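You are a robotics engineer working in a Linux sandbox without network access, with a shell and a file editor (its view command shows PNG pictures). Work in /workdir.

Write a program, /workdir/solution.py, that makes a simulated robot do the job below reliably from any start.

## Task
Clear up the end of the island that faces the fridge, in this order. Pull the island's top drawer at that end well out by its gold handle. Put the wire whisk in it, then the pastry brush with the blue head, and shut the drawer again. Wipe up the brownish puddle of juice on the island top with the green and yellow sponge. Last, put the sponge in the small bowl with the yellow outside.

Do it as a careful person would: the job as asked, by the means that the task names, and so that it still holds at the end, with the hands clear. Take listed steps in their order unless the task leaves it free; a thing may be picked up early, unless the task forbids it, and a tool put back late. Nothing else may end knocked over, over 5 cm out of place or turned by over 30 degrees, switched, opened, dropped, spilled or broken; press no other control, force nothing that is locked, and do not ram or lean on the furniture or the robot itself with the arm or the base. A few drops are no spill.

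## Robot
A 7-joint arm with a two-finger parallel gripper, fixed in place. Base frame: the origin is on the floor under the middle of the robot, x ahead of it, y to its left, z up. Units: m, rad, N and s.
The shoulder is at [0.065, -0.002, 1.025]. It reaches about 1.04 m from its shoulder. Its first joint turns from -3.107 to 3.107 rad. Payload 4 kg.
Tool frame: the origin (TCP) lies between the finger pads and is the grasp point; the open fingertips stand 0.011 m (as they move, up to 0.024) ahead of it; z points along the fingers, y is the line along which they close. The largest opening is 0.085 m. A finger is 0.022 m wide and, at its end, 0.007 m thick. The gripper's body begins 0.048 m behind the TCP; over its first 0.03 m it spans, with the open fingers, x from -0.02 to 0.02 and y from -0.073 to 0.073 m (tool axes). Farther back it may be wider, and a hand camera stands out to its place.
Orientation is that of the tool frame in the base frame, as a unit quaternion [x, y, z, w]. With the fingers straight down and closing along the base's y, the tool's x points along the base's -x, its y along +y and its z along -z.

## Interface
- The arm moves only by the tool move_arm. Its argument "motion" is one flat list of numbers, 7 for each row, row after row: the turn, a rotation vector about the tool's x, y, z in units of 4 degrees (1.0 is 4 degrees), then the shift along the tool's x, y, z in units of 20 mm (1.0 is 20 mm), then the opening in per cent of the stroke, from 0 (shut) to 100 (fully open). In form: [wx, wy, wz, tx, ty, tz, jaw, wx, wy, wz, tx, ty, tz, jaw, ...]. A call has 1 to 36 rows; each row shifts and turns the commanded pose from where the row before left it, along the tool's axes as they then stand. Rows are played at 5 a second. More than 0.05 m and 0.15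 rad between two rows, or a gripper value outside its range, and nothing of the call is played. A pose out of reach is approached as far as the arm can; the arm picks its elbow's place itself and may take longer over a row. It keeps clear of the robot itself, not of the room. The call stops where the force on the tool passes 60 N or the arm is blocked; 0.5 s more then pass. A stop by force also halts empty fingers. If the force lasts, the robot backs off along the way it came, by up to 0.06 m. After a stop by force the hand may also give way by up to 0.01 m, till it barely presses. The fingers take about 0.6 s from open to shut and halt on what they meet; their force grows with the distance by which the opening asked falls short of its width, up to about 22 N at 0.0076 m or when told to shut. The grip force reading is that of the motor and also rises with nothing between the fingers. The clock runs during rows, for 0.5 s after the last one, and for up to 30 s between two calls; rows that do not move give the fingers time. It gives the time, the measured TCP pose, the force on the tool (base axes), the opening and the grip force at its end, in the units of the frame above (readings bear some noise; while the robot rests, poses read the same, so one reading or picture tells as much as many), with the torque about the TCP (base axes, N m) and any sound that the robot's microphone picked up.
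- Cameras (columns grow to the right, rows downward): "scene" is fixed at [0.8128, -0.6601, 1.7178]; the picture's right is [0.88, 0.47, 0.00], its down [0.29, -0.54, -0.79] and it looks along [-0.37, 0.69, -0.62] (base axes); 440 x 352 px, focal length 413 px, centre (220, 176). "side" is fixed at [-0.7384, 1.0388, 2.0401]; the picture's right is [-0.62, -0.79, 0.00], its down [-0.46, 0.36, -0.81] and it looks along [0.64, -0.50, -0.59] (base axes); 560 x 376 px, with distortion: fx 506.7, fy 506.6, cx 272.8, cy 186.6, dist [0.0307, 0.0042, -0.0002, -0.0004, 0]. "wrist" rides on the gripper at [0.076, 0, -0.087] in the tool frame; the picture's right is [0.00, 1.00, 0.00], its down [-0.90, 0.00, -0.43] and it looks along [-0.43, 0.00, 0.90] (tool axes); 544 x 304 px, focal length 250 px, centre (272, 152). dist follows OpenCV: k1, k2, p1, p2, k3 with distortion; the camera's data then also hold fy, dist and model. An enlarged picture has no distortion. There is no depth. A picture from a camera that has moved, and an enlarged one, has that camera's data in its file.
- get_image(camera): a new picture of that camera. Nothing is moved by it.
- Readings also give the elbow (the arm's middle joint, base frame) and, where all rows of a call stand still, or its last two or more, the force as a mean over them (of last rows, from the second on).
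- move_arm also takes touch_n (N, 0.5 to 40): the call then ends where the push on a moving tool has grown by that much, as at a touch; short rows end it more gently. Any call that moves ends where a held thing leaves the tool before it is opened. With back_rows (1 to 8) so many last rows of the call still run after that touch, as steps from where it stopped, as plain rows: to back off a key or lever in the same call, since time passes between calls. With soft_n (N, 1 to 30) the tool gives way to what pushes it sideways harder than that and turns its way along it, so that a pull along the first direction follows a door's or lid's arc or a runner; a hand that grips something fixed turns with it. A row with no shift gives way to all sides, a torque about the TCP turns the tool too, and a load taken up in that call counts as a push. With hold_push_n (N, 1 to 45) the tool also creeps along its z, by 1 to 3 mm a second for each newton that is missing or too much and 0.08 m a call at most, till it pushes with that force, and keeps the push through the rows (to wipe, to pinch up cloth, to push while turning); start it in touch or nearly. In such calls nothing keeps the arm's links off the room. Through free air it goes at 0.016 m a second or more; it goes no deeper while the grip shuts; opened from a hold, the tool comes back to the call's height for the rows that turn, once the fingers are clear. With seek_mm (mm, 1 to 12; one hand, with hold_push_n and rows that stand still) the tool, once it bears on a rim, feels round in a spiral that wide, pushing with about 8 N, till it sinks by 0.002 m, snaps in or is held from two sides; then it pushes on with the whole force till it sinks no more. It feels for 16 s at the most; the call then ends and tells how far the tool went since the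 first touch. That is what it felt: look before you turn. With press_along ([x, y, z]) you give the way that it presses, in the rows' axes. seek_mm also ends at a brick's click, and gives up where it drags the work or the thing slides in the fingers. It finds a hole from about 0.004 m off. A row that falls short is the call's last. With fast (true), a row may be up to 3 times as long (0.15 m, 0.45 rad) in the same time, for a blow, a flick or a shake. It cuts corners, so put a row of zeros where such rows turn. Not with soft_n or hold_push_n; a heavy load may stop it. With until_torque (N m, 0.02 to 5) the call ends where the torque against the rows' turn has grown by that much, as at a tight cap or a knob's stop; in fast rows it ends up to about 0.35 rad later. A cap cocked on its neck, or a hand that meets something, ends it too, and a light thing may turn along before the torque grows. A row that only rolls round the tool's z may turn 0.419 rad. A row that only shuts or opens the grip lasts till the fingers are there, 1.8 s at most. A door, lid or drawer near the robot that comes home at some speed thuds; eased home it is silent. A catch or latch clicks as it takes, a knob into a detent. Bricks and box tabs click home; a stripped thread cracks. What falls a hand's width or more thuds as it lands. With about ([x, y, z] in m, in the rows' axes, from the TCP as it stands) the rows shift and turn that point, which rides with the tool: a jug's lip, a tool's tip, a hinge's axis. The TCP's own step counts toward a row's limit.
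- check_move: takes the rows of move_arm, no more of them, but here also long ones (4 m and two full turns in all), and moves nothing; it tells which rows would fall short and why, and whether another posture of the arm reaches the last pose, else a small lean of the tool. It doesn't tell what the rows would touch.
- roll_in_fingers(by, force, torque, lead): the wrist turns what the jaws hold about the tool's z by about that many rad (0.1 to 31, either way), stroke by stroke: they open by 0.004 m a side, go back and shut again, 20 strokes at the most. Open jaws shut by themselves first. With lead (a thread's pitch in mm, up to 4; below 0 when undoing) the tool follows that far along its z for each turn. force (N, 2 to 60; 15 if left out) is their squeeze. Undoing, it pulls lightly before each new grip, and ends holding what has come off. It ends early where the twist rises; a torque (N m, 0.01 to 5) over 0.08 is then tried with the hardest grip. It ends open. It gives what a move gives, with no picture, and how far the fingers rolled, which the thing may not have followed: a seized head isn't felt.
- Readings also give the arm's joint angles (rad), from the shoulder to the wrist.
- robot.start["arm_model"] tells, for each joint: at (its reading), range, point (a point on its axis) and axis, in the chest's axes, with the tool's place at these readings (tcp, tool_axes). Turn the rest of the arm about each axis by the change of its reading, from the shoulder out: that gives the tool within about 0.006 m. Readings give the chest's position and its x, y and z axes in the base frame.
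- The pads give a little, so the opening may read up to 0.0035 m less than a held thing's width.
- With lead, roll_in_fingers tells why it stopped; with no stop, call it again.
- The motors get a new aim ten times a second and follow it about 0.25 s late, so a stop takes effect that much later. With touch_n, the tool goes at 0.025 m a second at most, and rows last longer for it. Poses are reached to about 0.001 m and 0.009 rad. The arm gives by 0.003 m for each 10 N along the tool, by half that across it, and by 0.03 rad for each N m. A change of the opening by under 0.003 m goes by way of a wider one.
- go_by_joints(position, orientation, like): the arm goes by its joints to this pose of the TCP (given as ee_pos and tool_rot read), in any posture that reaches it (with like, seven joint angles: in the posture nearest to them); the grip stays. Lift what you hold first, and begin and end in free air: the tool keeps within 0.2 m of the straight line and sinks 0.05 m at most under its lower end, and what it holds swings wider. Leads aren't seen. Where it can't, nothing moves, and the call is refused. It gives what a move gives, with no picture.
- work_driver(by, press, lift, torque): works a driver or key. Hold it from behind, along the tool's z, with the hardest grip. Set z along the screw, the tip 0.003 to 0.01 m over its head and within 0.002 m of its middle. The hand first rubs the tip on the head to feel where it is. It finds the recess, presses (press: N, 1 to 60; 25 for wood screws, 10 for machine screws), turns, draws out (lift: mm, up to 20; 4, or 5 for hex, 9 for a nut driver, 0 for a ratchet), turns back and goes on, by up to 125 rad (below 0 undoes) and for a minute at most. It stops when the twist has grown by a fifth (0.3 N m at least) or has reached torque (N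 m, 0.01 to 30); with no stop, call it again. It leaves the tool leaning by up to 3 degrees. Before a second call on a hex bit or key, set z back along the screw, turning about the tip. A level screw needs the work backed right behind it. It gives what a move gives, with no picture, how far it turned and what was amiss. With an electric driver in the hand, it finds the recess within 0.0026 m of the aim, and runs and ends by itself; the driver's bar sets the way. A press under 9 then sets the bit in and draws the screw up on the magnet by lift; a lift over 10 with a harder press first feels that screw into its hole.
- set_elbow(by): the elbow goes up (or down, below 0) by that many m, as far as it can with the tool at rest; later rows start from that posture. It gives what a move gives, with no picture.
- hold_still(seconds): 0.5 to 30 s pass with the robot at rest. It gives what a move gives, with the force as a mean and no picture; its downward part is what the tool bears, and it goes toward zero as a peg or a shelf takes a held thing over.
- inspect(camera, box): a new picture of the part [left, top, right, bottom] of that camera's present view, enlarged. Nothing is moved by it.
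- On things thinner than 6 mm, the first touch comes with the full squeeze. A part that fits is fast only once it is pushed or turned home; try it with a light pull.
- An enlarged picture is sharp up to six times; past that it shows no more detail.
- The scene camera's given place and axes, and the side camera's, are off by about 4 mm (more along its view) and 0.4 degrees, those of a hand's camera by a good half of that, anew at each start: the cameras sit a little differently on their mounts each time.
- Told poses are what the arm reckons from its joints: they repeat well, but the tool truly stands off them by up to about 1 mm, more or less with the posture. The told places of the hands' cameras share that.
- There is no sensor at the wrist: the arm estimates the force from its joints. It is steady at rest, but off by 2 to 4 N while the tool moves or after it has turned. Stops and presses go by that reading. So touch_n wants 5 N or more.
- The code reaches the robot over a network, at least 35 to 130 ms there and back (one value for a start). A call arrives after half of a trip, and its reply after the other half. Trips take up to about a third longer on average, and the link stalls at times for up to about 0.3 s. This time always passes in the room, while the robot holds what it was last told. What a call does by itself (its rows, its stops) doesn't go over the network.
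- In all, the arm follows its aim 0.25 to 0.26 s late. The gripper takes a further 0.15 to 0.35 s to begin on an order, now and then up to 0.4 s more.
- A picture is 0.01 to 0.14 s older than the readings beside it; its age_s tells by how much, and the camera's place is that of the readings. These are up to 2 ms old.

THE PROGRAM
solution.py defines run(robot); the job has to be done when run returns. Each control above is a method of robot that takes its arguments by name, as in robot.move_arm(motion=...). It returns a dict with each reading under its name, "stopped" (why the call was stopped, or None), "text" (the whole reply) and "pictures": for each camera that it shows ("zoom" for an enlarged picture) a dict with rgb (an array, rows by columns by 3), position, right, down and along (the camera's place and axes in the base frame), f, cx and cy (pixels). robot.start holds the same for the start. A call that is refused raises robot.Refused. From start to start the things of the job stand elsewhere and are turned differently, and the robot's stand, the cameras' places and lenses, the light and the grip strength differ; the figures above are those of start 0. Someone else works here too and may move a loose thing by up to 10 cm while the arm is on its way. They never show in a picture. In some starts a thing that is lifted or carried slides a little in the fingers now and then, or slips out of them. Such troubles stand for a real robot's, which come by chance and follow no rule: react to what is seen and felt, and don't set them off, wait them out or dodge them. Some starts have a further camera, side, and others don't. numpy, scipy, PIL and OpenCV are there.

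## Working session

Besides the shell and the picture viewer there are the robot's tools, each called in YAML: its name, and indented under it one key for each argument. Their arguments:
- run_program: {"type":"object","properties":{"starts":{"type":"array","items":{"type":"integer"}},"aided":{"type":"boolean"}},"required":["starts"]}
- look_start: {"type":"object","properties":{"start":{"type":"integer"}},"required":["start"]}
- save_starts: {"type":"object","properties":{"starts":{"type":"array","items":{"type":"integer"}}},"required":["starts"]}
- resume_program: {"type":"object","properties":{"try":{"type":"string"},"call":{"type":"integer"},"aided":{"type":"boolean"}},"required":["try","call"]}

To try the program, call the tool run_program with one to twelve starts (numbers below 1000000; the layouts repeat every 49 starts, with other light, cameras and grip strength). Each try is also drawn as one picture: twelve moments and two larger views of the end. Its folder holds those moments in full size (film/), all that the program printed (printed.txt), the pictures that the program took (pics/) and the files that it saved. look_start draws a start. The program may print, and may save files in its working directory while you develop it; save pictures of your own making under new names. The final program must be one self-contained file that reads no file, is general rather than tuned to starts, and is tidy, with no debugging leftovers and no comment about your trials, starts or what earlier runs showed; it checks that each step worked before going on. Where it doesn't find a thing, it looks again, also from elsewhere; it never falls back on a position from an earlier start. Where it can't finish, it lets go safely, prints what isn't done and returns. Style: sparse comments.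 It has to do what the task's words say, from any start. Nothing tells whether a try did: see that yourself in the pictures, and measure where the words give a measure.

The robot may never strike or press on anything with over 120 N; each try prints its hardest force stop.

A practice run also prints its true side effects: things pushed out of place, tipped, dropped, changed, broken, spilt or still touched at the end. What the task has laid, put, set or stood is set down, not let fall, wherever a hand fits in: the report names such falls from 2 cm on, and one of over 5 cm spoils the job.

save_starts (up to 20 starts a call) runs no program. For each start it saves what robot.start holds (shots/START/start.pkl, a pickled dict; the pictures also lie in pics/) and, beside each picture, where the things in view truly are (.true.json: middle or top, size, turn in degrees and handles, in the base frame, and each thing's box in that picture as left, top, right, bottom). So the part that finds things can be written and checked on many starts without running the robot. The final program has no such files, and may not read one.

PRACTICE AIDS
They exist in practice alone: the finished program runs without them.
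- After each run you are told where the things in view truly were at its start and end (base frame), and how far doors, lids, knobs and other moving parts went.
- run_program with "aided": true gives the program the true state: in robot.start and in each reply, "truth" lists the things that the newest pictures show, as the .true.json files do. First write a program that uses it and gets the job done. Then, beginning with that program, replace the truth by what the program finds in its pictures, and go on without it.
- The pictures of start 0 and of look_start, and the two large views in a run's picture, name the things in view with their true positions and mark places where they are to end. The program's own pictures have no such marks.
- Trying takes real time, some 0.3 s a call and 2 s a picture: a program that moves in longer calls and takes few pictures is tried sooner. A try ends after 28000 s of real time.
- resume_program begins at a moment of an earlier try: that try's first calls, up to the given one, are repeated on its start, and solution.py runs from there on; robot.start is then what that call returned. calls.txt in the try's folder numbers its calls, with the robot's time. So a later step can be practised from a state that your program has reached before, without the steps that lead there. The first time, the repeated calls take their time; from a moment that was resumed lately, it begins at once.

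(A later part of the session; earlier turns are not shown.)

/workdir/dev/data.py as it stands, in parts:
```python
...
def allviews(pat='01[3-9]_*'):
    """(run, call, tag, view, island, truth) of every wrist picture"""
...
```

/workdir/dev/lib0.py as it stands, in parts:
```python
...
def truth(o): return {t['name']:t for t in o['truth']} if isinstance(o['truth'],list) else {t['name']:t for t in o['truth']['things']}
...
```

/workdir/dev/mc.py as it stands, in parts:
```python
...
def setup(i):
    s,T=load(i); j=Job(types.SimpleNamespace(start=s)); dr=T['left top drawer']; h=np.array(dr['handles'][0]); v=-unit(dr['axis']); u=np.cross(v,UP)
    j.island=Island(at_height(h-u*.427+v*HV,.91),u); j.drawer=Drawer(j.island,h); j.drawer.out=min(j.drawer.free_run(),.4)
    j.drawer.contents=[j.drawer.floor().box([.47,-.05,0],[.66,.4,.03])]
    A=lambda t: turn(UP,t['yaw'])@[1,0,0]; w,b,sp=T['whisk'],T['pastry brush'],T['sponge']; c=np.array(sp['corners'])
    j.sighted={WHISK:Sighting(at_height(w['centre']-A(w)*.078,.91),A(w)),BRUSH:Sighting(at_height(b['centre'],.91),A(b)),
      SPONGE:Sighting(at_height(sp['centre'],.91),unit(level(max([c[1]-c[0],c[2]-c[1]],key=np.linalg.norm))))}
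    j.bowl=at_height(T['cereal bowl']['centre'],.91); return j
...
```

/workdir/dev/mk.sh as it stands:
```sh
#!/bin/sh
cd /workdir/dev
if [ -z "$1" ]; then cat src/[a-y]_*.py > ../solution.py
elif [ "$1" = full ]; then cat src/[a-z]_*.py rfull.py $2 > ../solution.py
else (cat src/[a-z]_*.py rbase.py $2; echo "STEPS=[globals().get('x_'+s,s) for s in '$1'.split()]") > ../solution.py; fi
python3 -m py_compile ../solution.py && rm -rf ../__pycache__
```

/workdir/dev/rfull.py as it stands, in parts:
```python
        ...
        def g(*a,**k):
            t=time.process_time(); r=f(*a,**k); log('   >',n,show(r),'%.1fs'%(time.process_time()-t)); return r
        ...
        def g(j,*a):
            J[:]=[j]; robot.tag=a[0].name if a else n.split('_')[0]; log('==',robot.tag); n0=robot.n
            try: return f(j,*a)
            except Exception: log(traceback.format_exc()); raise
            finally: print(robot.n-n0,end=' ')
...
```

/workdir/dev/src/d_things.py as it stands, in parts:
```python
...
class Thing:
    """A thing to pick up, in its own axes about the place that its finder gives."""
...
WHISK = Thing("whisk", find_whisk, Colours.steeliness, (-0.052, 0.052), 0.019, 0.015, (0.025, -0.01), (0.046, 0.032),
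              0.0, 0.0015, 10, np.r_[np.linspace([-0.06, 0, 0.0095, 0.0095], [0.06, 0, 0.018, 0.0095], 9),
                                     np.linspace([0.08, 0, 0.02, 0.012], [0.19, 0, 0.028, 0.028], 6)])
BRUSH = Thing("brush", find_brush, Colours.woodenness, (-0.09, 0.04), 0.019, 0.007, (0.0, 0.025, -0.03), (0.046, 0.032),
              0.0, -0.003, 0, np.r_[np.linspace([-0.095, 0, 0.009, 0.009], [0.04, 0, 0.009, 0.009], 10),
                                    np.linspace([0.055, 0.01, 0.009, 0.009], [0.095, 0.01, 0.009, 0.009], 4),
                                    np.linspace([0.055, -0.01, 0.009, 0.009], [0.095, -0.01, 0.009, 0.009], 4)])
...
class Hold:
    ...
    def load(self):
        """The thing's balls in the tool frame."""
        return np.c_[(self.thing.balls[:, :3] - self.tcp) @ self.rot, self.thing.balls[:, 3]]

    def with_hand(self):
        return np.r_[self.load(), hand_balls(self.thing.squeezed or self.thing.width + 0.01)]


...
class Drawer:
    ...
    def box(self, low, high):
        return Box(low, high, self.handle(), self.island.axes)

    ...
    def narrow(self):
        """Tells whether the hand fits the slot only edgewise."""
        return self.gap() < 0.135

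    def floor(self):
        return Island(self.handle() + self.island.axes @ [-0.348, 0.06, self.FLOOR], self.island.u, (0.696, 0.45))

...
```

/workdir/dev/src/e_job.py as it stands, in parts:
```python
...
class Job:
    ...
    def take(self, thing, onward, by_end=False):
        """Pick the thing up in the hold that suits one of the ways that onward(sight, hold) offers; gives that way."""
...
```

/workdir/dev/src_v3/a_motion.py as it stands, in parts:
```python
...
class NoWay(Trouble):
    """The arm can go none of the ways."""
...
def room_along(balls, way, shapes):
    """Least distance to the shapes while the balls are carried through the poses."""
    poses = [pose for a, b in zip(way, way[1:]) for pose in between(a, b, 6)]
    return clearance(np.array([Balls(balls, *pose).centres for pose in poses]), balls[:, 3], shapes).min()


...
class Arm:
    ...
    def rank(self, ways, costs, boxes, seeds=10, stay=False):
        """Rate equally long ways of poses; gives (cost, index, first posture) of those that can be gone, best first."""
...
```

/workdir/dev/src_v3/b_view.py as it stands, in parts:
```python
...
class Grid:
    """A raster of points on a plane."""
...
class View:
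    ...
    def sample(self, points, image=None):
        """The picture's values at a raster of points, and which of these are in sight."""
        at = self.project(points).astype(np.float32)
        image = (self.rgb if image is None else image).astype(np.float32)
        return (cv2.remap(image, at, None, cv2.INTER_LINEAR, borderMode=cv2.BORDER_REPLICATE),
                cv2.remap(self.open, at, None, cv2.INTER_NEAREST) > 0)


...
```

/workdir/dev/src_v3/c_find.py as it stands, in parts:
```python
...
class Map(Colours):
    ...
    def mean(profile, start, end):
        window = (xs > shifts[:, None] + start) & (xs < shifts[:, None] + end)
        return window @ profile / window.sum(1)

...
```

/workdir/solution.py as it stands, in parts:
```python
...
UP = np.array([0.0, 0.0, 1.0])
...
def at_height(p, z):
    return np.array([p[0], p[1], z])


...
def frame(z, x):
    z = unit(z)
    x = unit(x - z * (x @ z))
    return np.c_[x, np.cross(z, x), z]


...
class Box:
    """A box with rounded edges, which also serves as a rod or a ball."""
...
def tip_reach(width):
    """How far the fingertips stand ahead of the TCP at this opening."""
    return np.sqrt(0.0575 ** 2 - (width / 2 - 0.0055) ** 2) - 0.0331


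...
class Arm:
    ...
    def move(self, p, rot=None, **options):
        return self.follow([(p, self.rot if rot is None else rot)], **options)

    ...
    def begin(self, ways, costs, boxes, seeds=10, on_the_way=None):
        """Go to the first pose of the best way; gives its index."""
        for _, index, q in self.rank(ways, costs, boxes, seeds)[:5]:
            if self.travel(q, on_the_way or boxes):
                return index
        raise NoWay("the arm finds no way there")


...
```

View /workdir/runs/040_start1037/film.png

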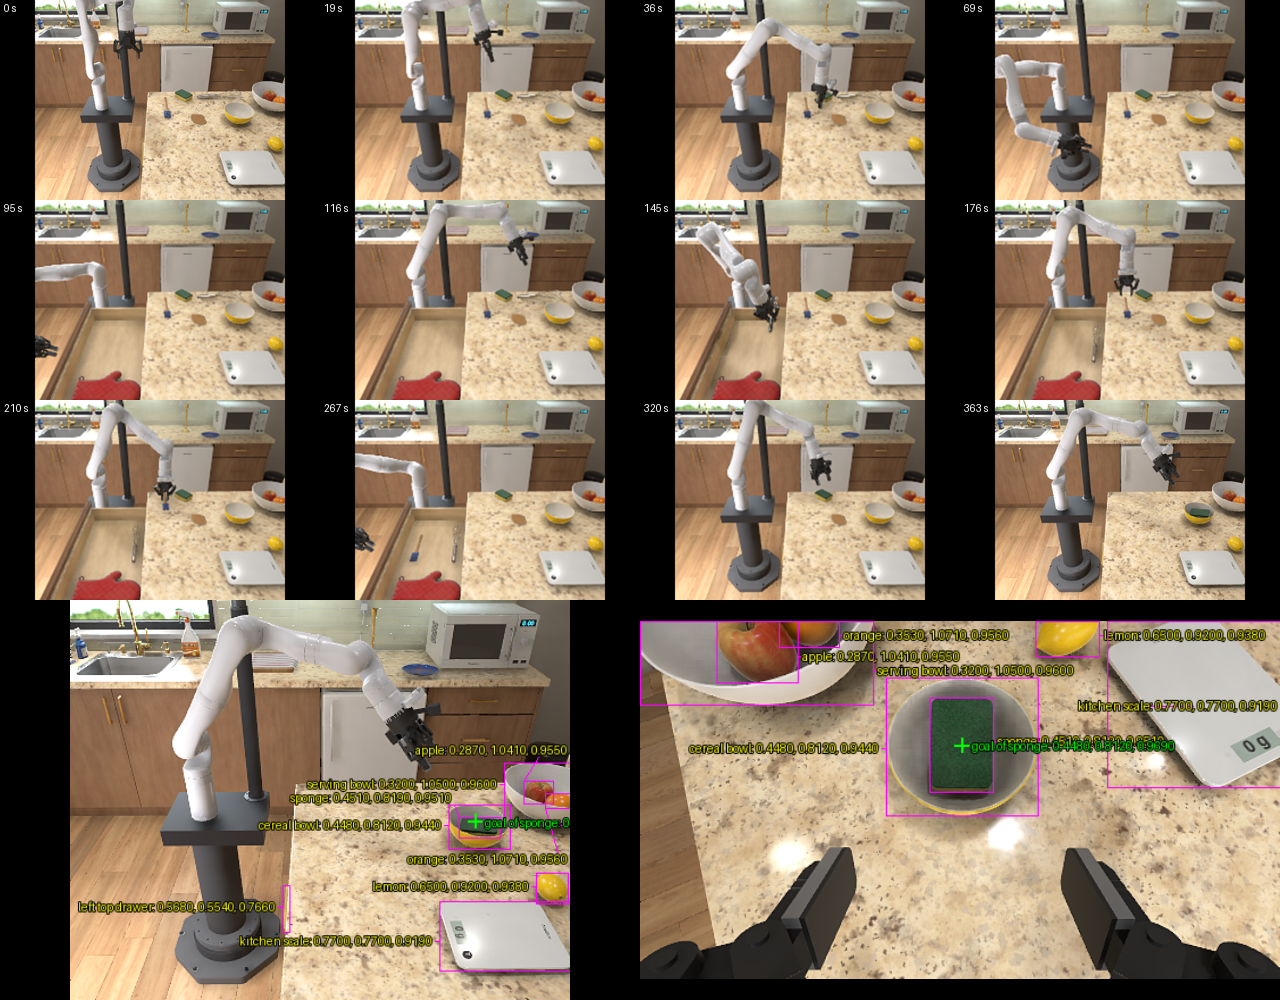

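```bash
cd /workdir/dev; cat wv.py; ls ../runs/040_start1037 ../runs/040_start1037/film; ls ../runs/040_start1037/pics | tr '\n' ' '; sed -n '1,6p;55,62p' ../runs/040_start1037/calls.txt | cut -c1-200
```

```text
# wv.py 017 : puddle area before / after, rectified
from data import *
import sys
ims=[]
for d in sorted(glob.glob(f'/workdir/runs/{sys.argv[1]}_*')):
    n=os.path.basename(d); L=list(allviews(n)); pud=pics(n)[1]['extra']['puddle']
    if pud is None: continue
    G=Grid(pud.mean(0),.075,.001); best={}
    lg=open(d+'/log.txt').read().split('== wipe')[1]
    import re
    ks=[int(x) for x in re.findall(r'#(\d+) get_image[^\n]*\n(?:   MOVED[^\n]*\n)*   > juice_left',lg)]
    k0=int(re.search(r'#(\d+) get_image',lg).group(1))
    for r,k,tag,V,isl,T in L:
        if k==k0 or k in ks:
            im=V().sample(G.points)[0].astype(np.uint8).copy(); cv2.putText(im,f'{r} {k}',(2,11),0,.45,(255,0,0),1); ims.append(im)
sheet(ims,8)
../runs/040_start1037:
calls.txt
film
film.png
pics
printed.txt
solution.py

../runs/040_start1037/film:
00_0s.png
01_19s.png
02_36s.png
03_69s.png
04_95s.png
05_116s.png
06_145s.png
07_176s.png
08_210s.png
09_267s.png
10_320s.png
11_363s.png
000_scene.json 000_scene.png 000_side.json 000_side.png 000_wrist.json 000_wrist.png 006_wrist.json 006_wrist.png 012_wrist.json 012_wrist.png 015_wrist.json 015_wrist.png 028_wrist.json 028_wrist.png 035_wrist.json 035_wrist.png 037_wrist.json 037_wrist.png 057_wrist.json 057_wrist.png 063_wrist.json 063_wrist.png 067_wrist.json 067_wrist.png 071_wrist.json 071_wrist.png 075_wrist.json 075_wrist.png 088_wrist.json 088_wrist.png 091_wrist.json 091_wrist.png 095_wrist.json 095_wrist.png 104_wrist.json 104_wrist.png 107_wrist.json 107_wrist.png 113_wrist.json 113_wrist.png 116_wrist.json 116_wrist.png 123_wrist.json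 123_wrist.png 126_wrist.json 126_wrist.png 130_wrist.json 130_wrist.png 133_wrist.json 133_wrist.png 145_wrist.json 145_wrist.png 167_wrist.json 167_wrist.png 170_wrist.json 170_wrist.png 174_wrist.json 174_wrist.png 177_wrist.json 177_wrist.png 184_wrist.json 184_wrist.png 186_wrist.json 186_wrist.png 189_wrist.json 189_wrist.png 197_wrist.json 197_wrist.png 1 3.2 s move_arm
2 4.6 s go_by_joints
3 7.7 s move_arm
4 8.8 s go_by_joints
5 8.9 s get_image
6 11.1 s move_arm
55 134.8 s move_arm
56 137.4 s move_arm
57 137.5 s get_image
58 139.2 s move_arm
59 140.5 s move_arm
60 145.1 s move_arm
61 153.1 s move_arm
62 155.0 s move_arm
```

run_program:
  starts: [1041,1042,1043,1044,1045,1046,1047,1048,1049,1050,1051,1052]

```text
start 1041: the program ran to its end; ended at 292 s after 126 calls; force stops 0; side effects: none; picture: runs/041_start1041/film.png
truly, at the start (base frame, m): left top drawer middle [0.618, 0.504, 0.766], slid to 0.0 (shut 0.0, open 0.46); whisk middle [0.27, 0.72, 0.937], turned 90.0 degrees; pastry brush middle [0.408, 0.36, 0.916], turned 23.0 degrees; sponge middle [0.264, 0.511, 0.926]; cereal bowl middle [0.516, 0.764, 0.944], turned 96.0 degrees
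truly, at the end (base frame, m): left top drawer middle [0.618, 0.504, 0.766], slid to 0.0 (shut 0.0, open 0.46); whisk middle [0.502, 0.613, 0.769], turned 179.0 degrees; pastry brush middle [0.553, 0.405, 0.748], turned 0.0 degrees; sponge middle [0.522, 0.774, 0.954]; cereal bowl middle [0.516, 0.764, 0.944], turned 96.0 degrees; lemon middle [0.7, 0.87, 0.938], turned 0.0 degrees; apple middle [0.337, 0.991, 0.955], turned 0.0 degrees; serving bowl middle [0.37, 1.0, 0.96], turned 0.0 degrees; orange middle [0.403, 1.021, 0.956], turned 39.0 degrees; water jug middle [0.62, 1.0, 1.015], turned -60.0 degrees; kitchen scale middle [0.82, 0.72, 0.919], turned 0.0 degrees
truly, parts that move: left top drawer slides from 0 (shut) to 460 (open) mm: 0 at the start, 0 to 394.6 on the way, 0 at the end; kitchen scale tare button slides from 0 (shut) to 2 (open) mm: -0 at the start, -0 to -0 on the way, -0 at the end; left pantry door turns from 0 (shut) to 95 (open) degrees: 0 at the start, 0 to 0 on the way, 0 at the end; right pantry door turns from 0 (shut) to 105 (open) degrees: 0 at the start, 0 to 0 on the way, 0 at the end; dial turns from 0 (shut) to 355 (open) degrees: 0 at the start, 0 to 0 on the way, 0 at the end
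All done.

start 1042: the program ran to its end; ended at 170 s after 77 calls; force stops 0; side effects: none; picture: runs/041_start1042/film.png
truly, at the start (base frame, m): left top drawer middle [0.652, 0.132, 0.766], slid to 0.0 (shut 0.0, open 0.46); whisk middle [0.558, 0.531, 0.937], turned 45.0 degrees; pastry brush middle [0.429, 0.281, 0.916], turned -150.0 degrees; sponge middle [0.479, 0.137, 0.926]; cereal bowl middle [0.766, 0.344, 0.944], turned 132.0 degrees
truly, at the end (base frame, m): left top drawer middle [0.652, 0.132, 0.766], slid to 0.0 (shut 0.0, open 0.46); whisk middle [0.558, 0.531, 0.937], turned 45.0 degrees; pastry brush middle [0.429, 0.281, 0.916], turned -150.0 degrees; sponge middle [0.768, 0.344, 0.95]; cereal bowl middle [0.766, 0.344, 0.944], turned 132.0 degrees; lemon middle [0.969, 0.333, 0.938], turned -45.0 degrees; kitchen scale middle [0.947, 0.142, 0.919], turned -45.0 degrees; water jug middle [1.004, 0.481, 1.015], turned -105.0 degrees; kitchen scale tare button middle [0.926, 0.042, 0.929], slid to -0.0 (shut 0.0, open 0.002); serving bowl middle [0.827, 0.658, 0.96], turned -45.0 degrees; apple middle [0.797, 0.675, 0.955], turned -45.0 degrees; orange middle [0.865, 0.65, 0.956], turned -6.0 degrees
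truly, parts that move: left top drawer slides from 0 (shut) to 460 (open) mm: 0 at the start, 0 to 97 on the way, 0 at the end; kitchen scale tare button slides from 0 (shut) to 2 (open) mm: -0 at the start, -0 to -0 on the way, -0 at the end; right pantry door turns from 0 (shut) to 105 (open) degrees: 0 at the start, 0 to 0 on the way, 0 at the end; left pantry door turns from 0 (shut) to 95 (open) degrees: 0 at the start, 0 to 0 on the way, 0 at the end; dial turns from 0 (shut) to 355 (open) degrees: 0 at the start, 0 to 0 on the way, 0 at the end
Not done: pulling the drawer well out and putting the whisk and the brush in (it meets the robot's pedestal after 0.10 m, too little for the hand)

start 1043: the program ran to its end; ended at 281 s after 119 calls; force stops 0; side effects: none; picture: runs/041_start1043/film.png
truly, at the start (base frame, m): left top drawer middle [0.793, -0.08, 0.766], slid to 0.0 (shut 0.0, open 0.46); whisk middle [0.7, 0.318, 0.937], turned 45.0 degrees; pastry brush middle [0.643, -0.05, 0.916], turned 138.0 degrees; sponge middle [0.595, 0.122, 0.926]; cereal bowl middle [0.847, 0.204, 0.944], turned 76.0 degrees
truly, at the end (base frame, m): left top drawer middle [0.793, -0.08, 0.766], slid to 0.0 (shut 0.0, open 0.46); whisk middle [0.724, 0.116, 0.769], turned 135.0 degrees; pastry brush middle [0.628, -0.007, 0.747], turned 124.0 degrees; sponge middle [0.847, 0.202, 0.95]; cereal bowl middle [0.847, 0.204, 0.944], turned 76.0 degrees; apple middle [0.939, 0.463, 0.955], turned -45.0 degrees; serving bowl middle [0.969, 0.446, 0.96], turned -45.0 degrees; orange middle [1.007, 0.438, 0.956], turned -6.0 degrees; lemon middle [1.11, 0.121, 0.938], turned -45.0 degrees; water jug middle [1.145, 0.269, 1.015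], turned -105.0 degrees
truly, parts that move: left top drawer slides from 0 (shut) to 460 (open) mm: 0 at the start, 0 to 398.9 on the way, 0 at the end; kitchen scale tare button slides from 0 (shut) to 2 (open) mm: -0 at the start, -0 to -0 on the way, -0 at the end; left pantry door turns from 0 (shut) to 95 (open) degrees: 0 at the start, 0 to 0 on the way, 0 at the end; right pantry door turns from 0 (shut) to 105 (open) degrees: 0 at the start, 0 to 0 on the way, 0 at the end
All done.

start 1044: the program ran to its end; ended at 298 s after 129 calls; force stops 0; side effects: none; picture: runs/041_start1044/film.png
truly, at the start (base frame, m): left top drawer middle [0.418, 0.604, 0.766], slid to 0.0 (shut 0.0, open 0.46); whisk middle [0.07, 0.82, 0.937], turned 90.0 degrees; pastry brush middle [0.309, 0.501, 0.916], turned -27.0 degrees; sponge middle [0.033, 0.529, 0.926]; cereal bowl middle [0.276, 0.841, 0.944], turned -89.0 degrees
truly, at the end (base frame, m): left top drawer middle [0.418, 0.604, 0.766], slid to 0.0 (shut 0.0, open 0.46); whisk middle [0.266, 0.529, 0.769], turned -180.0 degrees; pastry brush middle [0.421, 0.505, 0.748], turned 0.0 degrees; sponge middle [0.277, 0.847, 0.951]; cereal bowl middle [0.276, 0.841, 0.944], turned -89.0 degrees; lemon middle [0.5, 0.97, 0.938], turned 0.0 degrees; apple middle [0.137, 1.091, 0.955], turned 0.0 degrees; serving bowl middle [0.17, 1.1, 0.96], turned 0.0 degrees; orange middle [0.203, 1.121, 0.956], turned 39.0 degrees; water jug middle [0.42, 1.1, 1.015], turned -60.0 degrees; kitchen scale middle [0.62, 0.82, 0.919], turned 0.0 degrees
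truly, parts that move: left top drawer slides from 0 (shut) to 460 (open) mm: 0 at the start, 0 to 182.5 on the way, 0 at the end; right pantry door turns from 0 (shut) to 105 (open) degrees: 0 at the start, 0 to 0 on the way, 0 at the end; left pantry door turns from 0 (shut) to 95 (open) degrees: 0 at the start, 0 to 0 on the way, 0 at the end; kitchen scale tare button slides from 0 (shut) to 2 (open) mm: -0 at the start, -0 to -0 on the way, -0 at the end
All done.

start 1045: the program ran to its end; ended at 283 s after 119 calls; force stops 0; side effects: none; picture: runs/041_start1045/film.png
truly, at the start (base frame, m): left top drawer middle [0.568, 0.554, 0.766], slid to 0.0 (shut 0.0, open 0.46); whisk middle [0.18, 0.767, 0.937], turned -90.0 degrees; pastry brush middle [0.235, 0.473, 0.916], turned -178.0 degrees; sponge middle [0.486, 0.48, 0.926]; cereal bowl middle [0.356, 0.783, 0.944], turned -10.0 degrees
truly, at the end (base frame, m): left top drawer middle [0.568, 0.554, 0.766], slid to 0.0 (shut 0.0, open 0.46); whisk middle [0.396, 0.67, 0.769], turned 0.0 degrees; pastry brush middle [0.532, 0.527, 0.747], turned -2.0 degrees; sponge middle [0.355, 0.786, 0.951]; cereal bowl middle [0.356, 0.783, 0.944], turned -10.0 degrees; apple middle [0.287, 1.041, 0.955], turned 0.0 degrees; serving bowl middle [0.32, 1.05, 0.96], turned 0.0 degrees; orange middle [0.353, 1.071, 0.956], turned 39.0 degrees
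truly, parts that move: left top drawer slides from 0 (shut) to 460 (open) mm: 0 at the start, 0 to 398.8 on the way, 0 at the end; left pantry door turns from 0 (shut) to 95 (open) degrees: 0 at the start, 0 to 0 on the way, 0 at the end; right pantry door turns from 0 (shut) to 105 (open) degrees: 0 at the start, 0 to 0 on the way, 0 at the end; kitchen scale tare button slides from 0 (shut) to 2 (open) mm: -0 at the start, -0 to -0 on the way, -0 at the end
All done.

start 1046: the program ran to its end; ended at 178 s after 80 calls; force stops 0; side effects: none; picture: runs/041_start1046/film.png
truly, at the start (base frame, m): left top drawer middle [0.652, 0.132, 0.766], slid to 0.0 (shut 0.0, open 0.46); whisk middle [0.518, 0.514, 0.937], turned -136.0 degrees; pastry brush middle [0.347, 0.197, 0.916], turned -28.0 degrees; sponge middle [0.334, 0.368, 0.926]; cereal bowl middle [0.722, 0.405, 0.944], turned 94.0 degrees
truly, at the end (base frame, m): left top drawer middle [0.652, 0.132, 0.766], slid to 0.0 (shut 0.0, open 0.46); whisk middle [0.518, 0.514, 0.937], turned -136.0 degrees; pastry brush middle [0.347, 0.197, 0.916], turned -28.0 degrees; sponge middle [0.723, 0.405, 0.95]; cereal bowl middle [0.722, 0.405, 0.944], turned 94.0 degrees; lemon middle [0.969, 0.332, 0.938], turned -45.0 degrees; apple middle [0.797, 0.675, 0.955], turned -45.0 degrees; serving bowl middle [0.827, 0.658, 0.96], turned -45.0 degrees; orange middle [0.866, 0.65, 0.956], turned -6.0 degrees; water jug middle [1.004, 0.481, 1.015], turned -105.0 degrees; kitchen scale middle [0.948, 0.141, 0.919], turned -45.0 degrees
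truly, parts that move: left top drawer slides from 0 (shut) to 460 (open) mm: 0 at the start, 0 to 97.1 on the way, 0 at the end; kitchen scale tare button slides from 0 (shut) to 2 (open) mm: -0 at the start, -0 to -0 on the way, -0 at the end; right pantry door turns from 0 (shut) to 105 (open) degrees: 0 at the start, 0 to 0 on the way, 0 at the end; left pantry door turns from 0 (shut) to 95 (open) degrees: 0 at the start, 0 to 0 on the way, 0 at the end
Not done: pulling the drawer well out and putting the whisk and the brush in (it meets the robot's pedestal after 0.10 m, too little for the hand)

start 1047: the program ran to its end; ended at 182 s after 77 calls; force stops 0; side effects: none; picture: runs/041_start1047/film.png
truly, at the start (base frame, m): left top drawer middle [0.418, 0.504, 0.766], slid to 0.0 (shut 0.0, open 0.46); whisk middle [0.099, 0.693, 0.936], turned 0.0 degrees; pastry brush middle [0.257, 0.346, 0.916], turned 130.0 degrees; sponge middle [0.092, 0.488, 0.926]; cereal bowl middle [0.342, 0.733, 0.944], turned -177.0 degrees
truly, at the end (base frame, m): left top drawer middle [0.418, 0.504, 0.766], slid to 0.0 (shut 0.0, open 0.46); whisk middle [0.099, 0.693, 0.936], turned 0.0 degrees; pastry brush middle [0.257, 0.346, 0.916], turned 130.0 degrees; sponge middle [0.344, 0.736, 0.951]; cereal bowl middle [0.342, 0.733, 0.944], turned -177.0 degrees; lemon middle [0.5, 0.87, 0.938], turned 0.0 degrees; kitchen scale middle [0.62, 0.72, 0.919], turned 0.0 degrees; water jug middle [0.42, 1.0, 1.015], turned -60.0 degrees; kitchen scale tare button middle [0.675, 0.634, 0.929], slid to -0.0 (shut 0.0, open 0.002); serving bowl middle [0.17, 1.0, 0.96], turned 0.0 degrees; apple middle [0.137, 0.991, 0.955], turned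 0.0 degrees; orange middle [0.203, 1.021, 0.956], turned 39.0 degrees
truly, parts that move: left top drawer slides from 0 (shut) to 460 (open) mm: 0 at the start, 0 to 82.5 on the way, 0 at the end; kitchen scale tare button slides from 0 (shut) to 2 (open) mm: -0 at the start, -0 to -0 on the way, -0 at the end; right pantry door turns from 0 (shut) to 105 (open) degrees: 0 at the start, 0 to 0 on the way, 0 at the end; left pantry door turns from 0 (shut) to 95 (open) degrees: 0 at the start, 0 to 0 on the way, 0 at the end; dial turns from 0 (shut) to 355 (open) degrees: 0 at the start, 0 to 0 on the way, 0 at the end
Not done: pulling the drawer well out and putting the whisk and the brush in (it meets the robot's pedestal after 0.08 m, too little for the hand)

start 1048: the program ran to its end; ended at 320 s after 144 calls; force stops 0; side effects: none; picture: runs/041_start1048/film.png
truly, at the start (base frame, m): left top drawer middle [0.468, 0.554, 0.766], slid to 0.0 (shut 0.0, open 0.46); whisk middle [0.12, 0.77, 0.937], turned 90.0 degrees; pastry brush middle [0.132, 0.402, 0.916], turned 48.0 degrees; sponge middle [0.17, 0.56, 0.926]; cereal bowl middle [0.347, 0.792, 0.944], turned -116.0 degrees
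truly, at the end (base frame, m): left top drawer middle [0.468, 0.554, 0.766], slid to 0.0 (shut 0.0, open 0.46); whisk middle [0.378, 0.532, 0.769], turned 77.0 degrees; pastry brush middle [0.321, 0.499, 0.748], turned 80.0 degrees; sponge middle [0.349, 0.795, 0.951]; cereal bowl middle [0.347, 0.792, 0.944], turned -117.0 degrees; lemon middle [0.55, 0.92, 0.938], turned 0.0 degrees; serving bowl middle [0.22, 1.05, 0.96], turned 0.0 degrees; apple middle [0.187, 1.041, 0.955], turned 0.0 degrees; water jug middle [0.47, 1.05, 1.015], turned -60.0 degrees; orange middle [0.253, 1.071, 0.956], turned 39.0 degrees; kitchen scale middle [0.67, 0.77, 0.919], turned 0.0 degrees
truly, parts that move: left top drawer slides from 0 (shut) to 460 (open) mm: 0 at the start, 0 to 132.5 on the way, 0 at the end; left pantry door turns from 0 (shut) to 95 (open) degrees: 0 at the start, 0 to 0 on the way, 0 at the end; right pantry door turns from 0 (shut) to 105 (open) degrees: 0 at the start, 0 to 0 on the way, 0 at the end; kitchen scale tare button slides from 0 (shut) to 2 (open) mm: -0 at the start, -0 to -0 on the way, -0 at the end
All done.

start 1049: the program ran to its end; ended at 169 s after 80 calls; force stops 0; side effects: none; picture: runs/041_start1049/film.png
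truly, at the start (base frame, m): left top drawer middle [0.518, 0.504, 0.766], slid to 0.0 (shut 0.0, open 0.46); whisk middle [0.149, 0.702, 0.937], turned 94.0 degrees; pastry brush middle [0.318, 0.322, 0.916], turned 179.0 degrees; sponge middle [0.186, 0.484, 0.926]; cereal bowl middle [0.383, 0.737, 0.944], turned -162.0 degrees
truly, at the end (base frame, m): left top drawer middle [0.518, 0.504, 0.766], slid to 0.0 (shut 0.0, open 0.46); whisk middle [0.149, 0.702, 0.937], turned 94.0 degrees; pastry brush middle [0.318, 0.322, 0.916], turned 179.0 degrees; sponge middle [0.381, 0.739, 0.95]; cereal bowl middle [0.383, 0.737, 0.944], turned -162.0 degrees; lemon middle [0.6, 0.87, 0.938], turned 0.0 degrees; apple middle [0.237, 0.991, 0.955], turned 0.0 degrees; serving bowl middle [0.27, 1.0, 0.96], turned 0.0 degrees; orange middle [0.303, 1.021, 0.956], turned 39.0 degrees; water jug middle [0.52, 1.0, 1.015], turned -60.0 degrees; kitchen scale middle [0.72, 0.72, 0.919], turned 0.0 degrees
truly, parts that move: left top drawer slides from 0 (shut) to 460 (open) mm: 0 at the start, 0 to 82.5 on the way, 0 at the end; right pantry door turns from 0 (shut) to 105 (open) degrees: 0 at the start, 0 to 0 on the way, 0 at the end; left pantry door turns from 0 (shut) to 95 (open) degrees: 0 at the start, 0 to 0 on the way, 0 at the end; kitchen scale tare button slides from 0 (shut) to 2 (open) mm: -0 at the start, -0 to -0 on the way, -0 at the end; dial turns from 0 (shut) to 355 (open) degrees: 0 at the start, 0 to 0 on the way, 0 at the end
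Not done: pulling the drawer well out and putting the whisk and the brush in (it meets the robot's pedestal after 0.08 m, too little for the hand)

start 1050: the program ran to its end; ended at 274 s after 118 calls; force stops 0; side effects: none; picture: runs/041_start1050/film.png
truly, at the start (base frame, m): left top drawer middle [0.793, 0.062, 0.766], slid to 0.0 (shut 0.0, open 0.46); whisk middle [0.677, 0.456, 0.937], turned -118.0 degrees; pastry brush middle [0.527, 0.224, 0.916], turned 70.0 degrees; sponge middle [0.65, 0.113, 0.926]; cereal bowl middle [0.843, 0.356, 0.944], turned 116.0 degrees
truly, at the end (base frame, m): left top drawer middle [0.793, 0.062, 0.766], slid to 0.0 (shut 0.0, open 0.46); whisk middle [0.681, 0.186, 0.769], turned -46.0 degrees; pastry brush middle [0.621, 0.092, 0.748], turned 135.0 degrees; sponge middle [0.845, 0.356, 0.95]; cereal bowl middle [0.843, 0.356, 0.944], turned 116.0 degrees; apple middle [0.939, 0.604, 0.955], turned -45.0 degrees; serving bowl middle [0.969, 0.587, 0.96], turned -45.0 degrees; orange middle [1.007, 0.579, 0.956], turned -6.0 degrees; lemon middle [1.11, 0.262, 0.938], turned -45.0 degrees; water jug middle [1.145, 0.411, 1.015], turned -105.0 degrees
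truly, parts that move: left top drawer slides from 0 (shut) to 460 (open) mm: 0 at the start, 0 to 297.1 on the way, 0 at the end; kitchen scale tare button slides from 0 (shut) to 2 (open) mm: -0 at the start, -0 to -0 on the way, -0 at the end; right pantry door turns from 0 (shut) to 105 (open) degrees: 0 at the start, 0 to 0 on the way, 0 at the end; left pantry door turns from 0 (shut) to 95 (open) degrees: 0 at the start, 0 to 0 on the way, 0 at the end
All done.

start 1051: the program ran to its end; ended at 297 s after 127 calls; force stops 0; side effects: none; picture: runs/041_start1051/film.png
truly, at the start (base frame, m): left top drawer middle [0.722, 0.203, 0.766], slid to 0.0 (shut 0.0, open 0.46); whisk middle [0.633, 0.589, 0.937], turned -144.0 degrees; pastry brush middle [0.384, 0.294, 0.916], turned 146.0 degrees; sponge middle [0.449, 0.455, 0.926]; cereal bowl middle [0.802, 0.432, 0.944], turned 142.0 degrees
truly, at the end (base frame, m): left top drawer middle [0.722, 0.203, 0.766], slid to 0.0 (shut 0.0, open 0.46); whisk middle [0.56, 0.279, 0.769], turned -44.0 degrees; pastry brush middle [0.664, 0.134, 0.748], turned -45.0 degrees; sponge middle [0.804, 0.433, 0.951]; cereal bowl middle [0.802, 0.432, 0.944], turned 142.0 degrees; lemon middle [1.039, 0.403, 0.938], turned -45.0 degrees; kitchen scale middle [1.018, 0.213, 0.919], turned -45.0 degrees; water jug middle [1.075, 0.552, 1.015], turned -105.0 degrees; serving bowl middle [0.898, 0.729, 0.96], turned -45.0 degrees; apple middle [0.868, 0.746, 0.955], turned -45.0 degrees; orange middle [0.936, 0.721, 0.956], turned -6.0 degrees; kitchen scale tare button middle [0.996, 0.113, 0.929], slid to -0.0 (shut 0.0, open 0.002)
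truly, parts that move: left top drawer slides from 0 (shut) to 460 (open) mm: 0 at the start, 0 to 197.1 on the way, 0 at the end; kitchen scale tare button slides from 0 (shut) to 2 (open) mm: -0 at the start, -0 to -0 on the way, -0 at the end; right pantry door turns from 0 (shut) to 105 (open) degrees: 0 at the start, 0 to 0 on the way, 0 at the end; left pantry door turns from 0 (shut) to 95 (open) degrees: 0 at the start, 0 to 0 on the way, 0 at the end; dial turns from 0 (shut) to 355 (open) degrees: 0 at the start, 0 to 0 on the way, 0 at the end
All done.

start 1052: the program ran to its end; ended at 285 s after 122 calls; force stops 0; side effects: none; picture: runs/041_start1052/film.png
truly, at the start (base frame, m): left top drawer middle [0.722, -0.08, 0.766], slid to 0.0 (shut 0.0, open 0.46); whisk middle [0.616, 0.32, 0.937], turned -161.0 degrees; pastry brush middle [0.399, 0.031, 0.916], turned 137.0 degrees; sponge middle [0.537, 0.069, 0.926]; cereal bowl middle [0.78, 0.168, 0.944], turned -111.0 degrees
truly, at the end (base frame, m): left top drawer middle [0.722, -0.08, 0.766], slid to 0.0 (shut 0.0, open 0.46); whisk middle [0.59, -0.024, 0.769], turned -48.0 degrees; pastry brush middle [0.533, -0.021, 0.748], turned 135.0 degrees; sponge middle [0.781, 0.169, 0.95]; cereal bowl middle [0.78, 0.168, 0.944], turned -111.0 degrees; apple middle [0.868, 0.463, 0.955], turned -45.0 degrees; lemon middle [1.039, 0.121, 0.938], turned -45.0 degrees; serving bowl middle [0.898, 0.446, 0.96], turned -45.0 degrees; orange middle [0.936, 0.438, 0.956], turned -6.0 degrees; water jug middle [1.075, 0.269, 1.015], turned -105.0 degrees
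truly, parts that move: left top drawer slides from 0 (shut) to 460 (open) mm: 0 at the start, 0 to 197.1 on the way, 0 at the end; kitchen scale tare button slides from 0 (shut) to 2 (open) mm: -0 at the start, -0 to -0 on the way, -0 at the end; right pantry door turns from 0 (shut) to 105 (open) degrees: 0 at the start, 0 to 0 on the way, 0 at the end; left pantry door turns from 0 (shut) to 95 (open) degrees: 0 at the start, 0 to 0 on the way, 0 at the end
All done.
```

```bash
cd /workdir/dev; python3 - <<'E'
import pickle,glob,numpy as np
from collections import Counter
C=Counter()
for f in sorted(glob.glob('../runs/03[3-9]_*/meta.pkl')):
    m=pickle.load(open(f,'rb'))
    for p in m['pics']:
        for t in p[4] or []:
            if t['name']=='whisk' and (t['centre'][2]<.775 or abs(t['centre'][2]-.935)<.006): C[(round(t['centre'][2],3),tuple(t.get('size',())))]+=1
for k in sorted(C): print(k,C[k])
print(m['truth']['whisk']); print(m['truth']['left top drawer']); print(m['truth']['pastry brush']); print(m['extra']['island'])
E
```

```text
(0.756, (0.289, 0.056, 0.053)) 30
(0.761, (0.289, 0.056, 0.053)) 13
(0.763, (0.289, 0.056, 0.053)) 17
(0.765, (0.289, 0.056, 0.053)) 17
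(0.767, (0.289, 0.056, 0.053)) 46
(0.768, (0.289, 0.056, 0.053)) 14
(0.769, (0.289, 0.056, 0.053)) 504
(0.936, (0.289, 0.056, 0.053)) 5
(0.937, (0.289, 0.056, 0.053)) 440
(0.94, (0.289, 0.056, 0.053)) 1
{'name': 'whisk', 'centre': [0.62, 0.663, 0.769], 'size': [0.289, 0.056, 0.053], 'yaw': -1.0, 'tilt': 0, 'foot_top_z': [0.742, 0.795], 'handles': [[0.54, 0.663, 0.756]]}
{'name': 'left top drawer', 'centre': [0.718, 0.554, 0.766], 'handles': [[0.718, 0.32, 0.795]], 'moves': 'slides', 'axis': [0.0, -1.0, 0.0], 'now': 0.0, 'shut_open': [0.0, 0.46]}
{'name': 'pastry brush', 'centre': [0.513, 0.456, 0.748], 'size': [0.206, 0.036, 0.011], 'yaw': 1.0, 'tilt': 0, 'foot_top_z': [0.742, 0.753], 'handles': [[0.474, 0.455, 0.747]]}
(array([0.29062178, 0.33285658, 0.91036365]), array([ 9.99999597e-01, -8.97780501e-04,  0.00000000e+00]))
```

```bash
cd /workdir/dev; cat rbase.py | head -40; cat pv.py; ls ../runs/039_start385/pics | grep png | tr '\n' ' '; python3 pv.py 2 1.2 039_385:18-40
```

```text
def run(robot):
    import traceback, time
    robot=Spy(robot); j=Job(robot); t0=time.process_time()
    def wrap(o,n,show):
        f=getattr(o,n)
        def g(*a,**k):
            t=time.process_time(); r=f(*a,**k); log('   >',n,show(r),'%.1fs'%(time.process_time()-t)); return r
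        setattr(o,n,g)
    S=lambda s: s and (s.place,s.axis,round(float(s.score),2))
    wrap(Hold,'slid',lambda r:round(r,3)); wrap(Thing,'refind',S); wrap(j,'locate',S); wrap(Thing,'resting',lambda s:(round(s.place[2],3),round(s.axis[2],2)))
    wrap(j,'juice_left',lambda r:None if r is None else (len(r),r.mean(0))); wrap(j,'follow_bowl',lambda r:(r,j.bowl)); wrap(j,'sponge_in_bowl',str)
    wrap(j.arm,'rank',lambda r:(len(r),r and round(float(r[0][0]),2)))
    steps=dict(survey=j.survey,open=j.open_drawer,whisk=lambda:j.stow(WHISK),brush=lambda:j.stow(BRUSH),shut=j.shut_drawer,wipe=j.wipe,bowl=j.put_sponge_away)
    try:
        for name in STEPS:
            robot.tag=name if isinstance(name,str) else 'x'; log('==',robot.tag)
            try: steps[name]() if name in steps else name(j,robot); print(robot.tag,robot.n,end='; ')
            except Exception as e:
                print(robot.tag,'FAILED',repr(e),robot.n); log(traceback.format_exc())
                if name=='survey' or not isinstance(e,Trouble): break
                if name!='wipe': j.let_go()
        print('cpu',round(time.process_time()-t0))
    finally:
        robot.extra=dict(mount=j.mount,island=j.island and (j.island.corner,j.island.u),puddle=j.puddle); robot.save()
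from data import *
import sys
ims=[]
for a in sys.argv[3:]:
    d,ns=a.split(':'); P,_=pics(d.replace('_','_start'))
    for n in ns.split(','):
        for k in ([k for k in P if int(n.split('-')[0])<=k<=int(n.split('-')[1])] if '-' in n else [int(n)]):
            im=loadpic(P[k])['rgb'].copy(); cv2.putText(im,f'{d} #{k}',(3,16),0,.6,(255,0,0),2); ims.append(im)
sheet(ims,int(sys.argv[1]),float(sys.argv[2]))
000_scene.png 000_side.png 000_wrist.png 005_wrist.png 007_wrist.png 011_wrist.png 019_wrist.png 025_wrist.png 029_wrist.png 047_wrist.png 054_wrist.png 058_wrist.png 062_wrist.png 065_wrist.png 078_wrist.png 081_wrist.png 084_wrist.png 088_wrist.png 091_wrist.png 100_wrist.png 103_wrist.png 106_wrist.png 117_wrist.png 137_wrist.png 139_wrist.png 143_wrist.png 146_wrist.png 153_wrist.png 155_wrist.png 158_wrist.png 164_wrist.png 
```

View /workdir/dev/v.png

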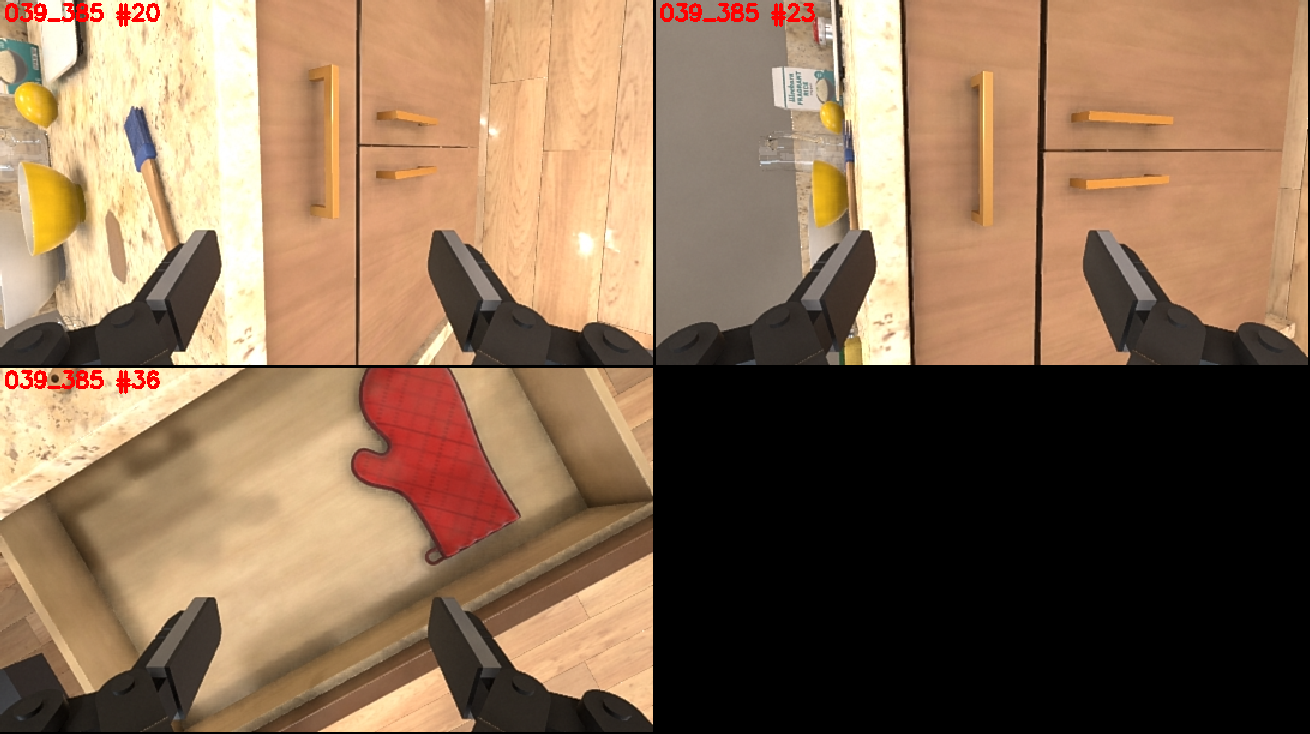

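```bash
cd /workdir/dev; cat > x4.py <<'E'
def run(robot):
    robot=Spy(robot); arm=Arm(robot)
    robot.get_image(camera='scene'); d=robot.truth['left top drawer']; h=np.array(d['handles'][0]); print(h,d['now'])
    x=.5; rot=frame(-UP,np.array([1.,0,0])); t=tip_reach(0); arm.opening=0
    arm.begin([[(np.array([x,h[1]+.1,1.0]),rot)]],[0],[Box([-2,-2,0],[2,2,.92])])
    def touch(name,a,b,r=rot):
        a,b=np.array(a),np.array(b)
        arm.move(at_height(arm.p,max(arm.p[2],a[2])),r,step=.02); arm.move(at_height(a,arm.p[2]),r,step=.02); arm.move(a,r,step=.02)
        ok=arm.move(b,r,step=.001,touch_n=5); p=arm.p.copy(); arm.move(a,r,step=.01)
        print(name,'free' if ok else '','y-h %.4f y %.4f tipz %.4f'%(p[1]-h[1],p[1],p[2]-t))
    touch('top',[x,.36,.92+t],[x,.36,.9+t])
    touch('edge',[x,.31,.93+t],[x,.31,.925+t])
    touch('edge',[x,.31,.903+t],[x,.34,.903+t])
    touch('front top',[x,h[1]+.038,.885+t],[x,h[1]+.038,.85+t])
    touch('front inner',[x,h[1]+.075,.862+t],[x,h[1]+.04,.862+t])
    touch('wall top',[x,h[1]+.063,.865+t],[x,h[1]+.063,.81+t])
    touch('wall inner',[x,h[1]+.095,.83+t],[x,h[1]+.05,.83+t])
    arm.move(at_height(arm.p,.95))
    touch('front outer',[x,h[1]+.005,.862+t],[x,h[1]+.04,.862+t])
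E
cat src/[a-z]_*.py x4.py > ../solution.py
```

```text
(no output)
```

resume_program:
  try: "039_start385"
  call: 36
  aided: true

```text
start 385: the program ran to its end; ended at 185 s after 44 calls; force stops 0; side effects: sponge was laid on the spill, not wiped over it; picture: runs/042_start385/film.png
truly, at the start (base frame, m): left top drawer middle [0.718, 0.554, 0.766], slid to 0.0 (shut 0.0, open 0.46); whisk middle [0.37, 0.77, 0.937], turned 90.0 degrees; pastry brush middle [0.66, 0.436, 0.916], turned 31.0 degrees; sponge middle [0.376, 0.551, 0.926]; cereal bowl middle [0.623, 0.793, 0.944], turned 81.0 degrees
truly, at the end (base frame, m): left top drawer middle [0.718, 0.171, 0.766], slid to 0.3828 (shut 0.0, open 0.46); whisk middle [0.37, 0.77, 0.937], turned 90.0 degrees; linen drawer top [0.718, 0.224, 0.742], turned 0.0 degrees; pastry brush middle [0.66, 0.436, 0.916], turned 31.0 degrees; sponge middle [0.376, 0.551, 0.926]; cereal bowl middle [0.623, 0.793, 0.944], turned 81.0 degrees
truly, parts that move: left top drawer slides from 0 (shut) to 460 (open) mm: 0 at the start, 0 to 400.8 on the way, 382.8 at the end; left pantry door turns from 0 (shut) to 95 (open) degrees: 0 at the start, 0 to 0 on the way, 0 at the end; right pantry door turns from 0 (shut) to 105 (open) degrees: 0 at the start, 0 to 0 on the way, 0 at the end
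[ 0.718 -0.075  0.795] 0.395
top  y-h 0.4351 y 0.3601 tipz 0.9103
edge free y-h 0.3847 y 0.3097 tipz 0.9255
edge  y-h 0.3955 y 0.3205 tipz 0.9026
front top  y-h 0.0382 y -0.0368 tipz 0.8653
front inner  y-h 0.0534 y -0.0216 tipz 0.8626
wall top  y-h 0.0641 y -0.0109 tipz 0.8353
wall inner  y-h 0.0630 y -0.0120 tipz 0.8302
front outer  y-h 0.0314 y -0.0436 tipz 0.8619
```

```bash
cd /workdir/dev; ./mk.sh; python3 - <<'E'
from data import *
for r,k,tag,V,isl,T in allviews('039_start385'):
    if k in (20,23):
        v=V(); g=Grid([.8,.33,.89],(.05,.04),.001,np.array([1.,0,0]),-UP); im=v.sample(g.points)[0].mean(1)
        d=np.abs(np.diff(im,axis=0)).sum(1); z=g.points[:,0,2]
        print(k,v.position.round(2),[(round(z[i]-.0005,4),int(d[i])) for i in np.argsort(-d)[:6]])
E
```

```text
20 [0.71 0.13 1.03] [(np.float64(0.8755), 176), (np.float64(0.8765), 95), (np.float64(0.8745), 66), (np.float64(0.9255), 13), (np.float64(0.8825), 13), (np.float64(0.9125), 11)]
23 [0.72 0.05 0.93] [(np.float64(0.8735), 290), (np.float64(0.8745), 250), (np.float64(0.9245), 227), (np.float64(0.9255), 220), (np.float64(0.9215), 180), (np.float64(0.9275), 169)]
```

```bash
cd /workdir/dev; cat > t51.py <<'E'
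from mc import *
import mc
mc.HV=.01
def walls(d,t): return d.walls()[:-1]+[d.island.box([0,0,-t],[3,1,0])]
for i in (2,10,19,5,34,4):
  for th in (WHISK,BRUSH):
    j=setup(i); s=j.sighted[th]; j.drawer.out={2:.131,10:.131,19:.131,5:.181,34:.181,4:.1955}[i]
    j.locate=lambda t:s; H=[]
    def begin(ways,costs,boxes,seeds=10,on_the_way=None):
        r=j.arm.rank(ways,costs,boxes,seeds)
        if not r: raise NoWay()
        return r[0][1]
    j.arm.begin=begin; j.picture=lambda:None; Thing.refind=lambda t,v,i,s:s; j.grasp=lambda h,s,sure:H.append(h) or True
    try: way=j.take(th,j.ways_into_drawer,j.drawer.narrow())
    except NoWay: print(i,th.name,'noway'); continue
    h=H[0]; d=j.drawer
    print(i,th.name,h.pitch,h.roll,'tcp h %.3f'%(way[-1][0][2]-d.floor().top),[round(room_along(b,way[4:],walls(d,t)),4) for b in (h.load(),h.with_hand()) for t in (.03,.04)])
E
python3 t51.py
```

```text
2 whisk 28 0 tcp h 0.082 [np.float64(0.0085), np.float64(0.0085), np.float64(0.007), np.float64(0.007)]
2 brush -28 0 tcp h 0.074 [np.float64(0.007), np.float64(0.007), np.float64(0.007), np.float64(0.007)]
10 whisk -14 0 tcp h 0.108 [np.float64(0.0075), np.float64(0.0075), np.float64(0.0071), np.float64(0.0071)]
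10 brush 42 0 tcp h 0.074 [np.float64(0.0173), np.float64(0.0146), np.float64(0.007), np.float64(0.007)]
19 whisk 28 0 tcp h 0.082 [np.float64(0.0085), np.float64(0.0085), np.float64(0.007), np.float64(0.007)]
19 brush noway
5 whisk 28 0 tcp h 0.029 [np.float64(0.017), np.float64(0.017), np.float64(0.0025), np.float64(-0.0008)]
5 brush 0 0 tcp h 0.024 [np.float64(0.0405), np.float64(0.0405), np.float64(0.0048), np.float64(0.0024)]
34 whisk 14 28 tcp h 0.035 [np.float64(0.0195), np.float64(0.0195), np.float64(0.0028), np.float64(-0.0007)]
34 brush 0 0 tcp h 0.024 [np.float64(0.0405), np.float64(0.0405), np.float64(0.0048), np.float64(0.0024)]
4 whisk 14 0 tcp h 0.029 [np.float64(0.017), np.float64(0.017), np.float64(0.0095), np.float64(0.0057)]
4 brush 0 0 tcp h 0.024 [np.float64(0.0477), np.float64(0.0477), np.float64(0.012), np.float64(0.0092)]
```

```bash
cd /workdir; cmp solution.py runs/041_start1052/solution.py && echo same
```

```text
same
```

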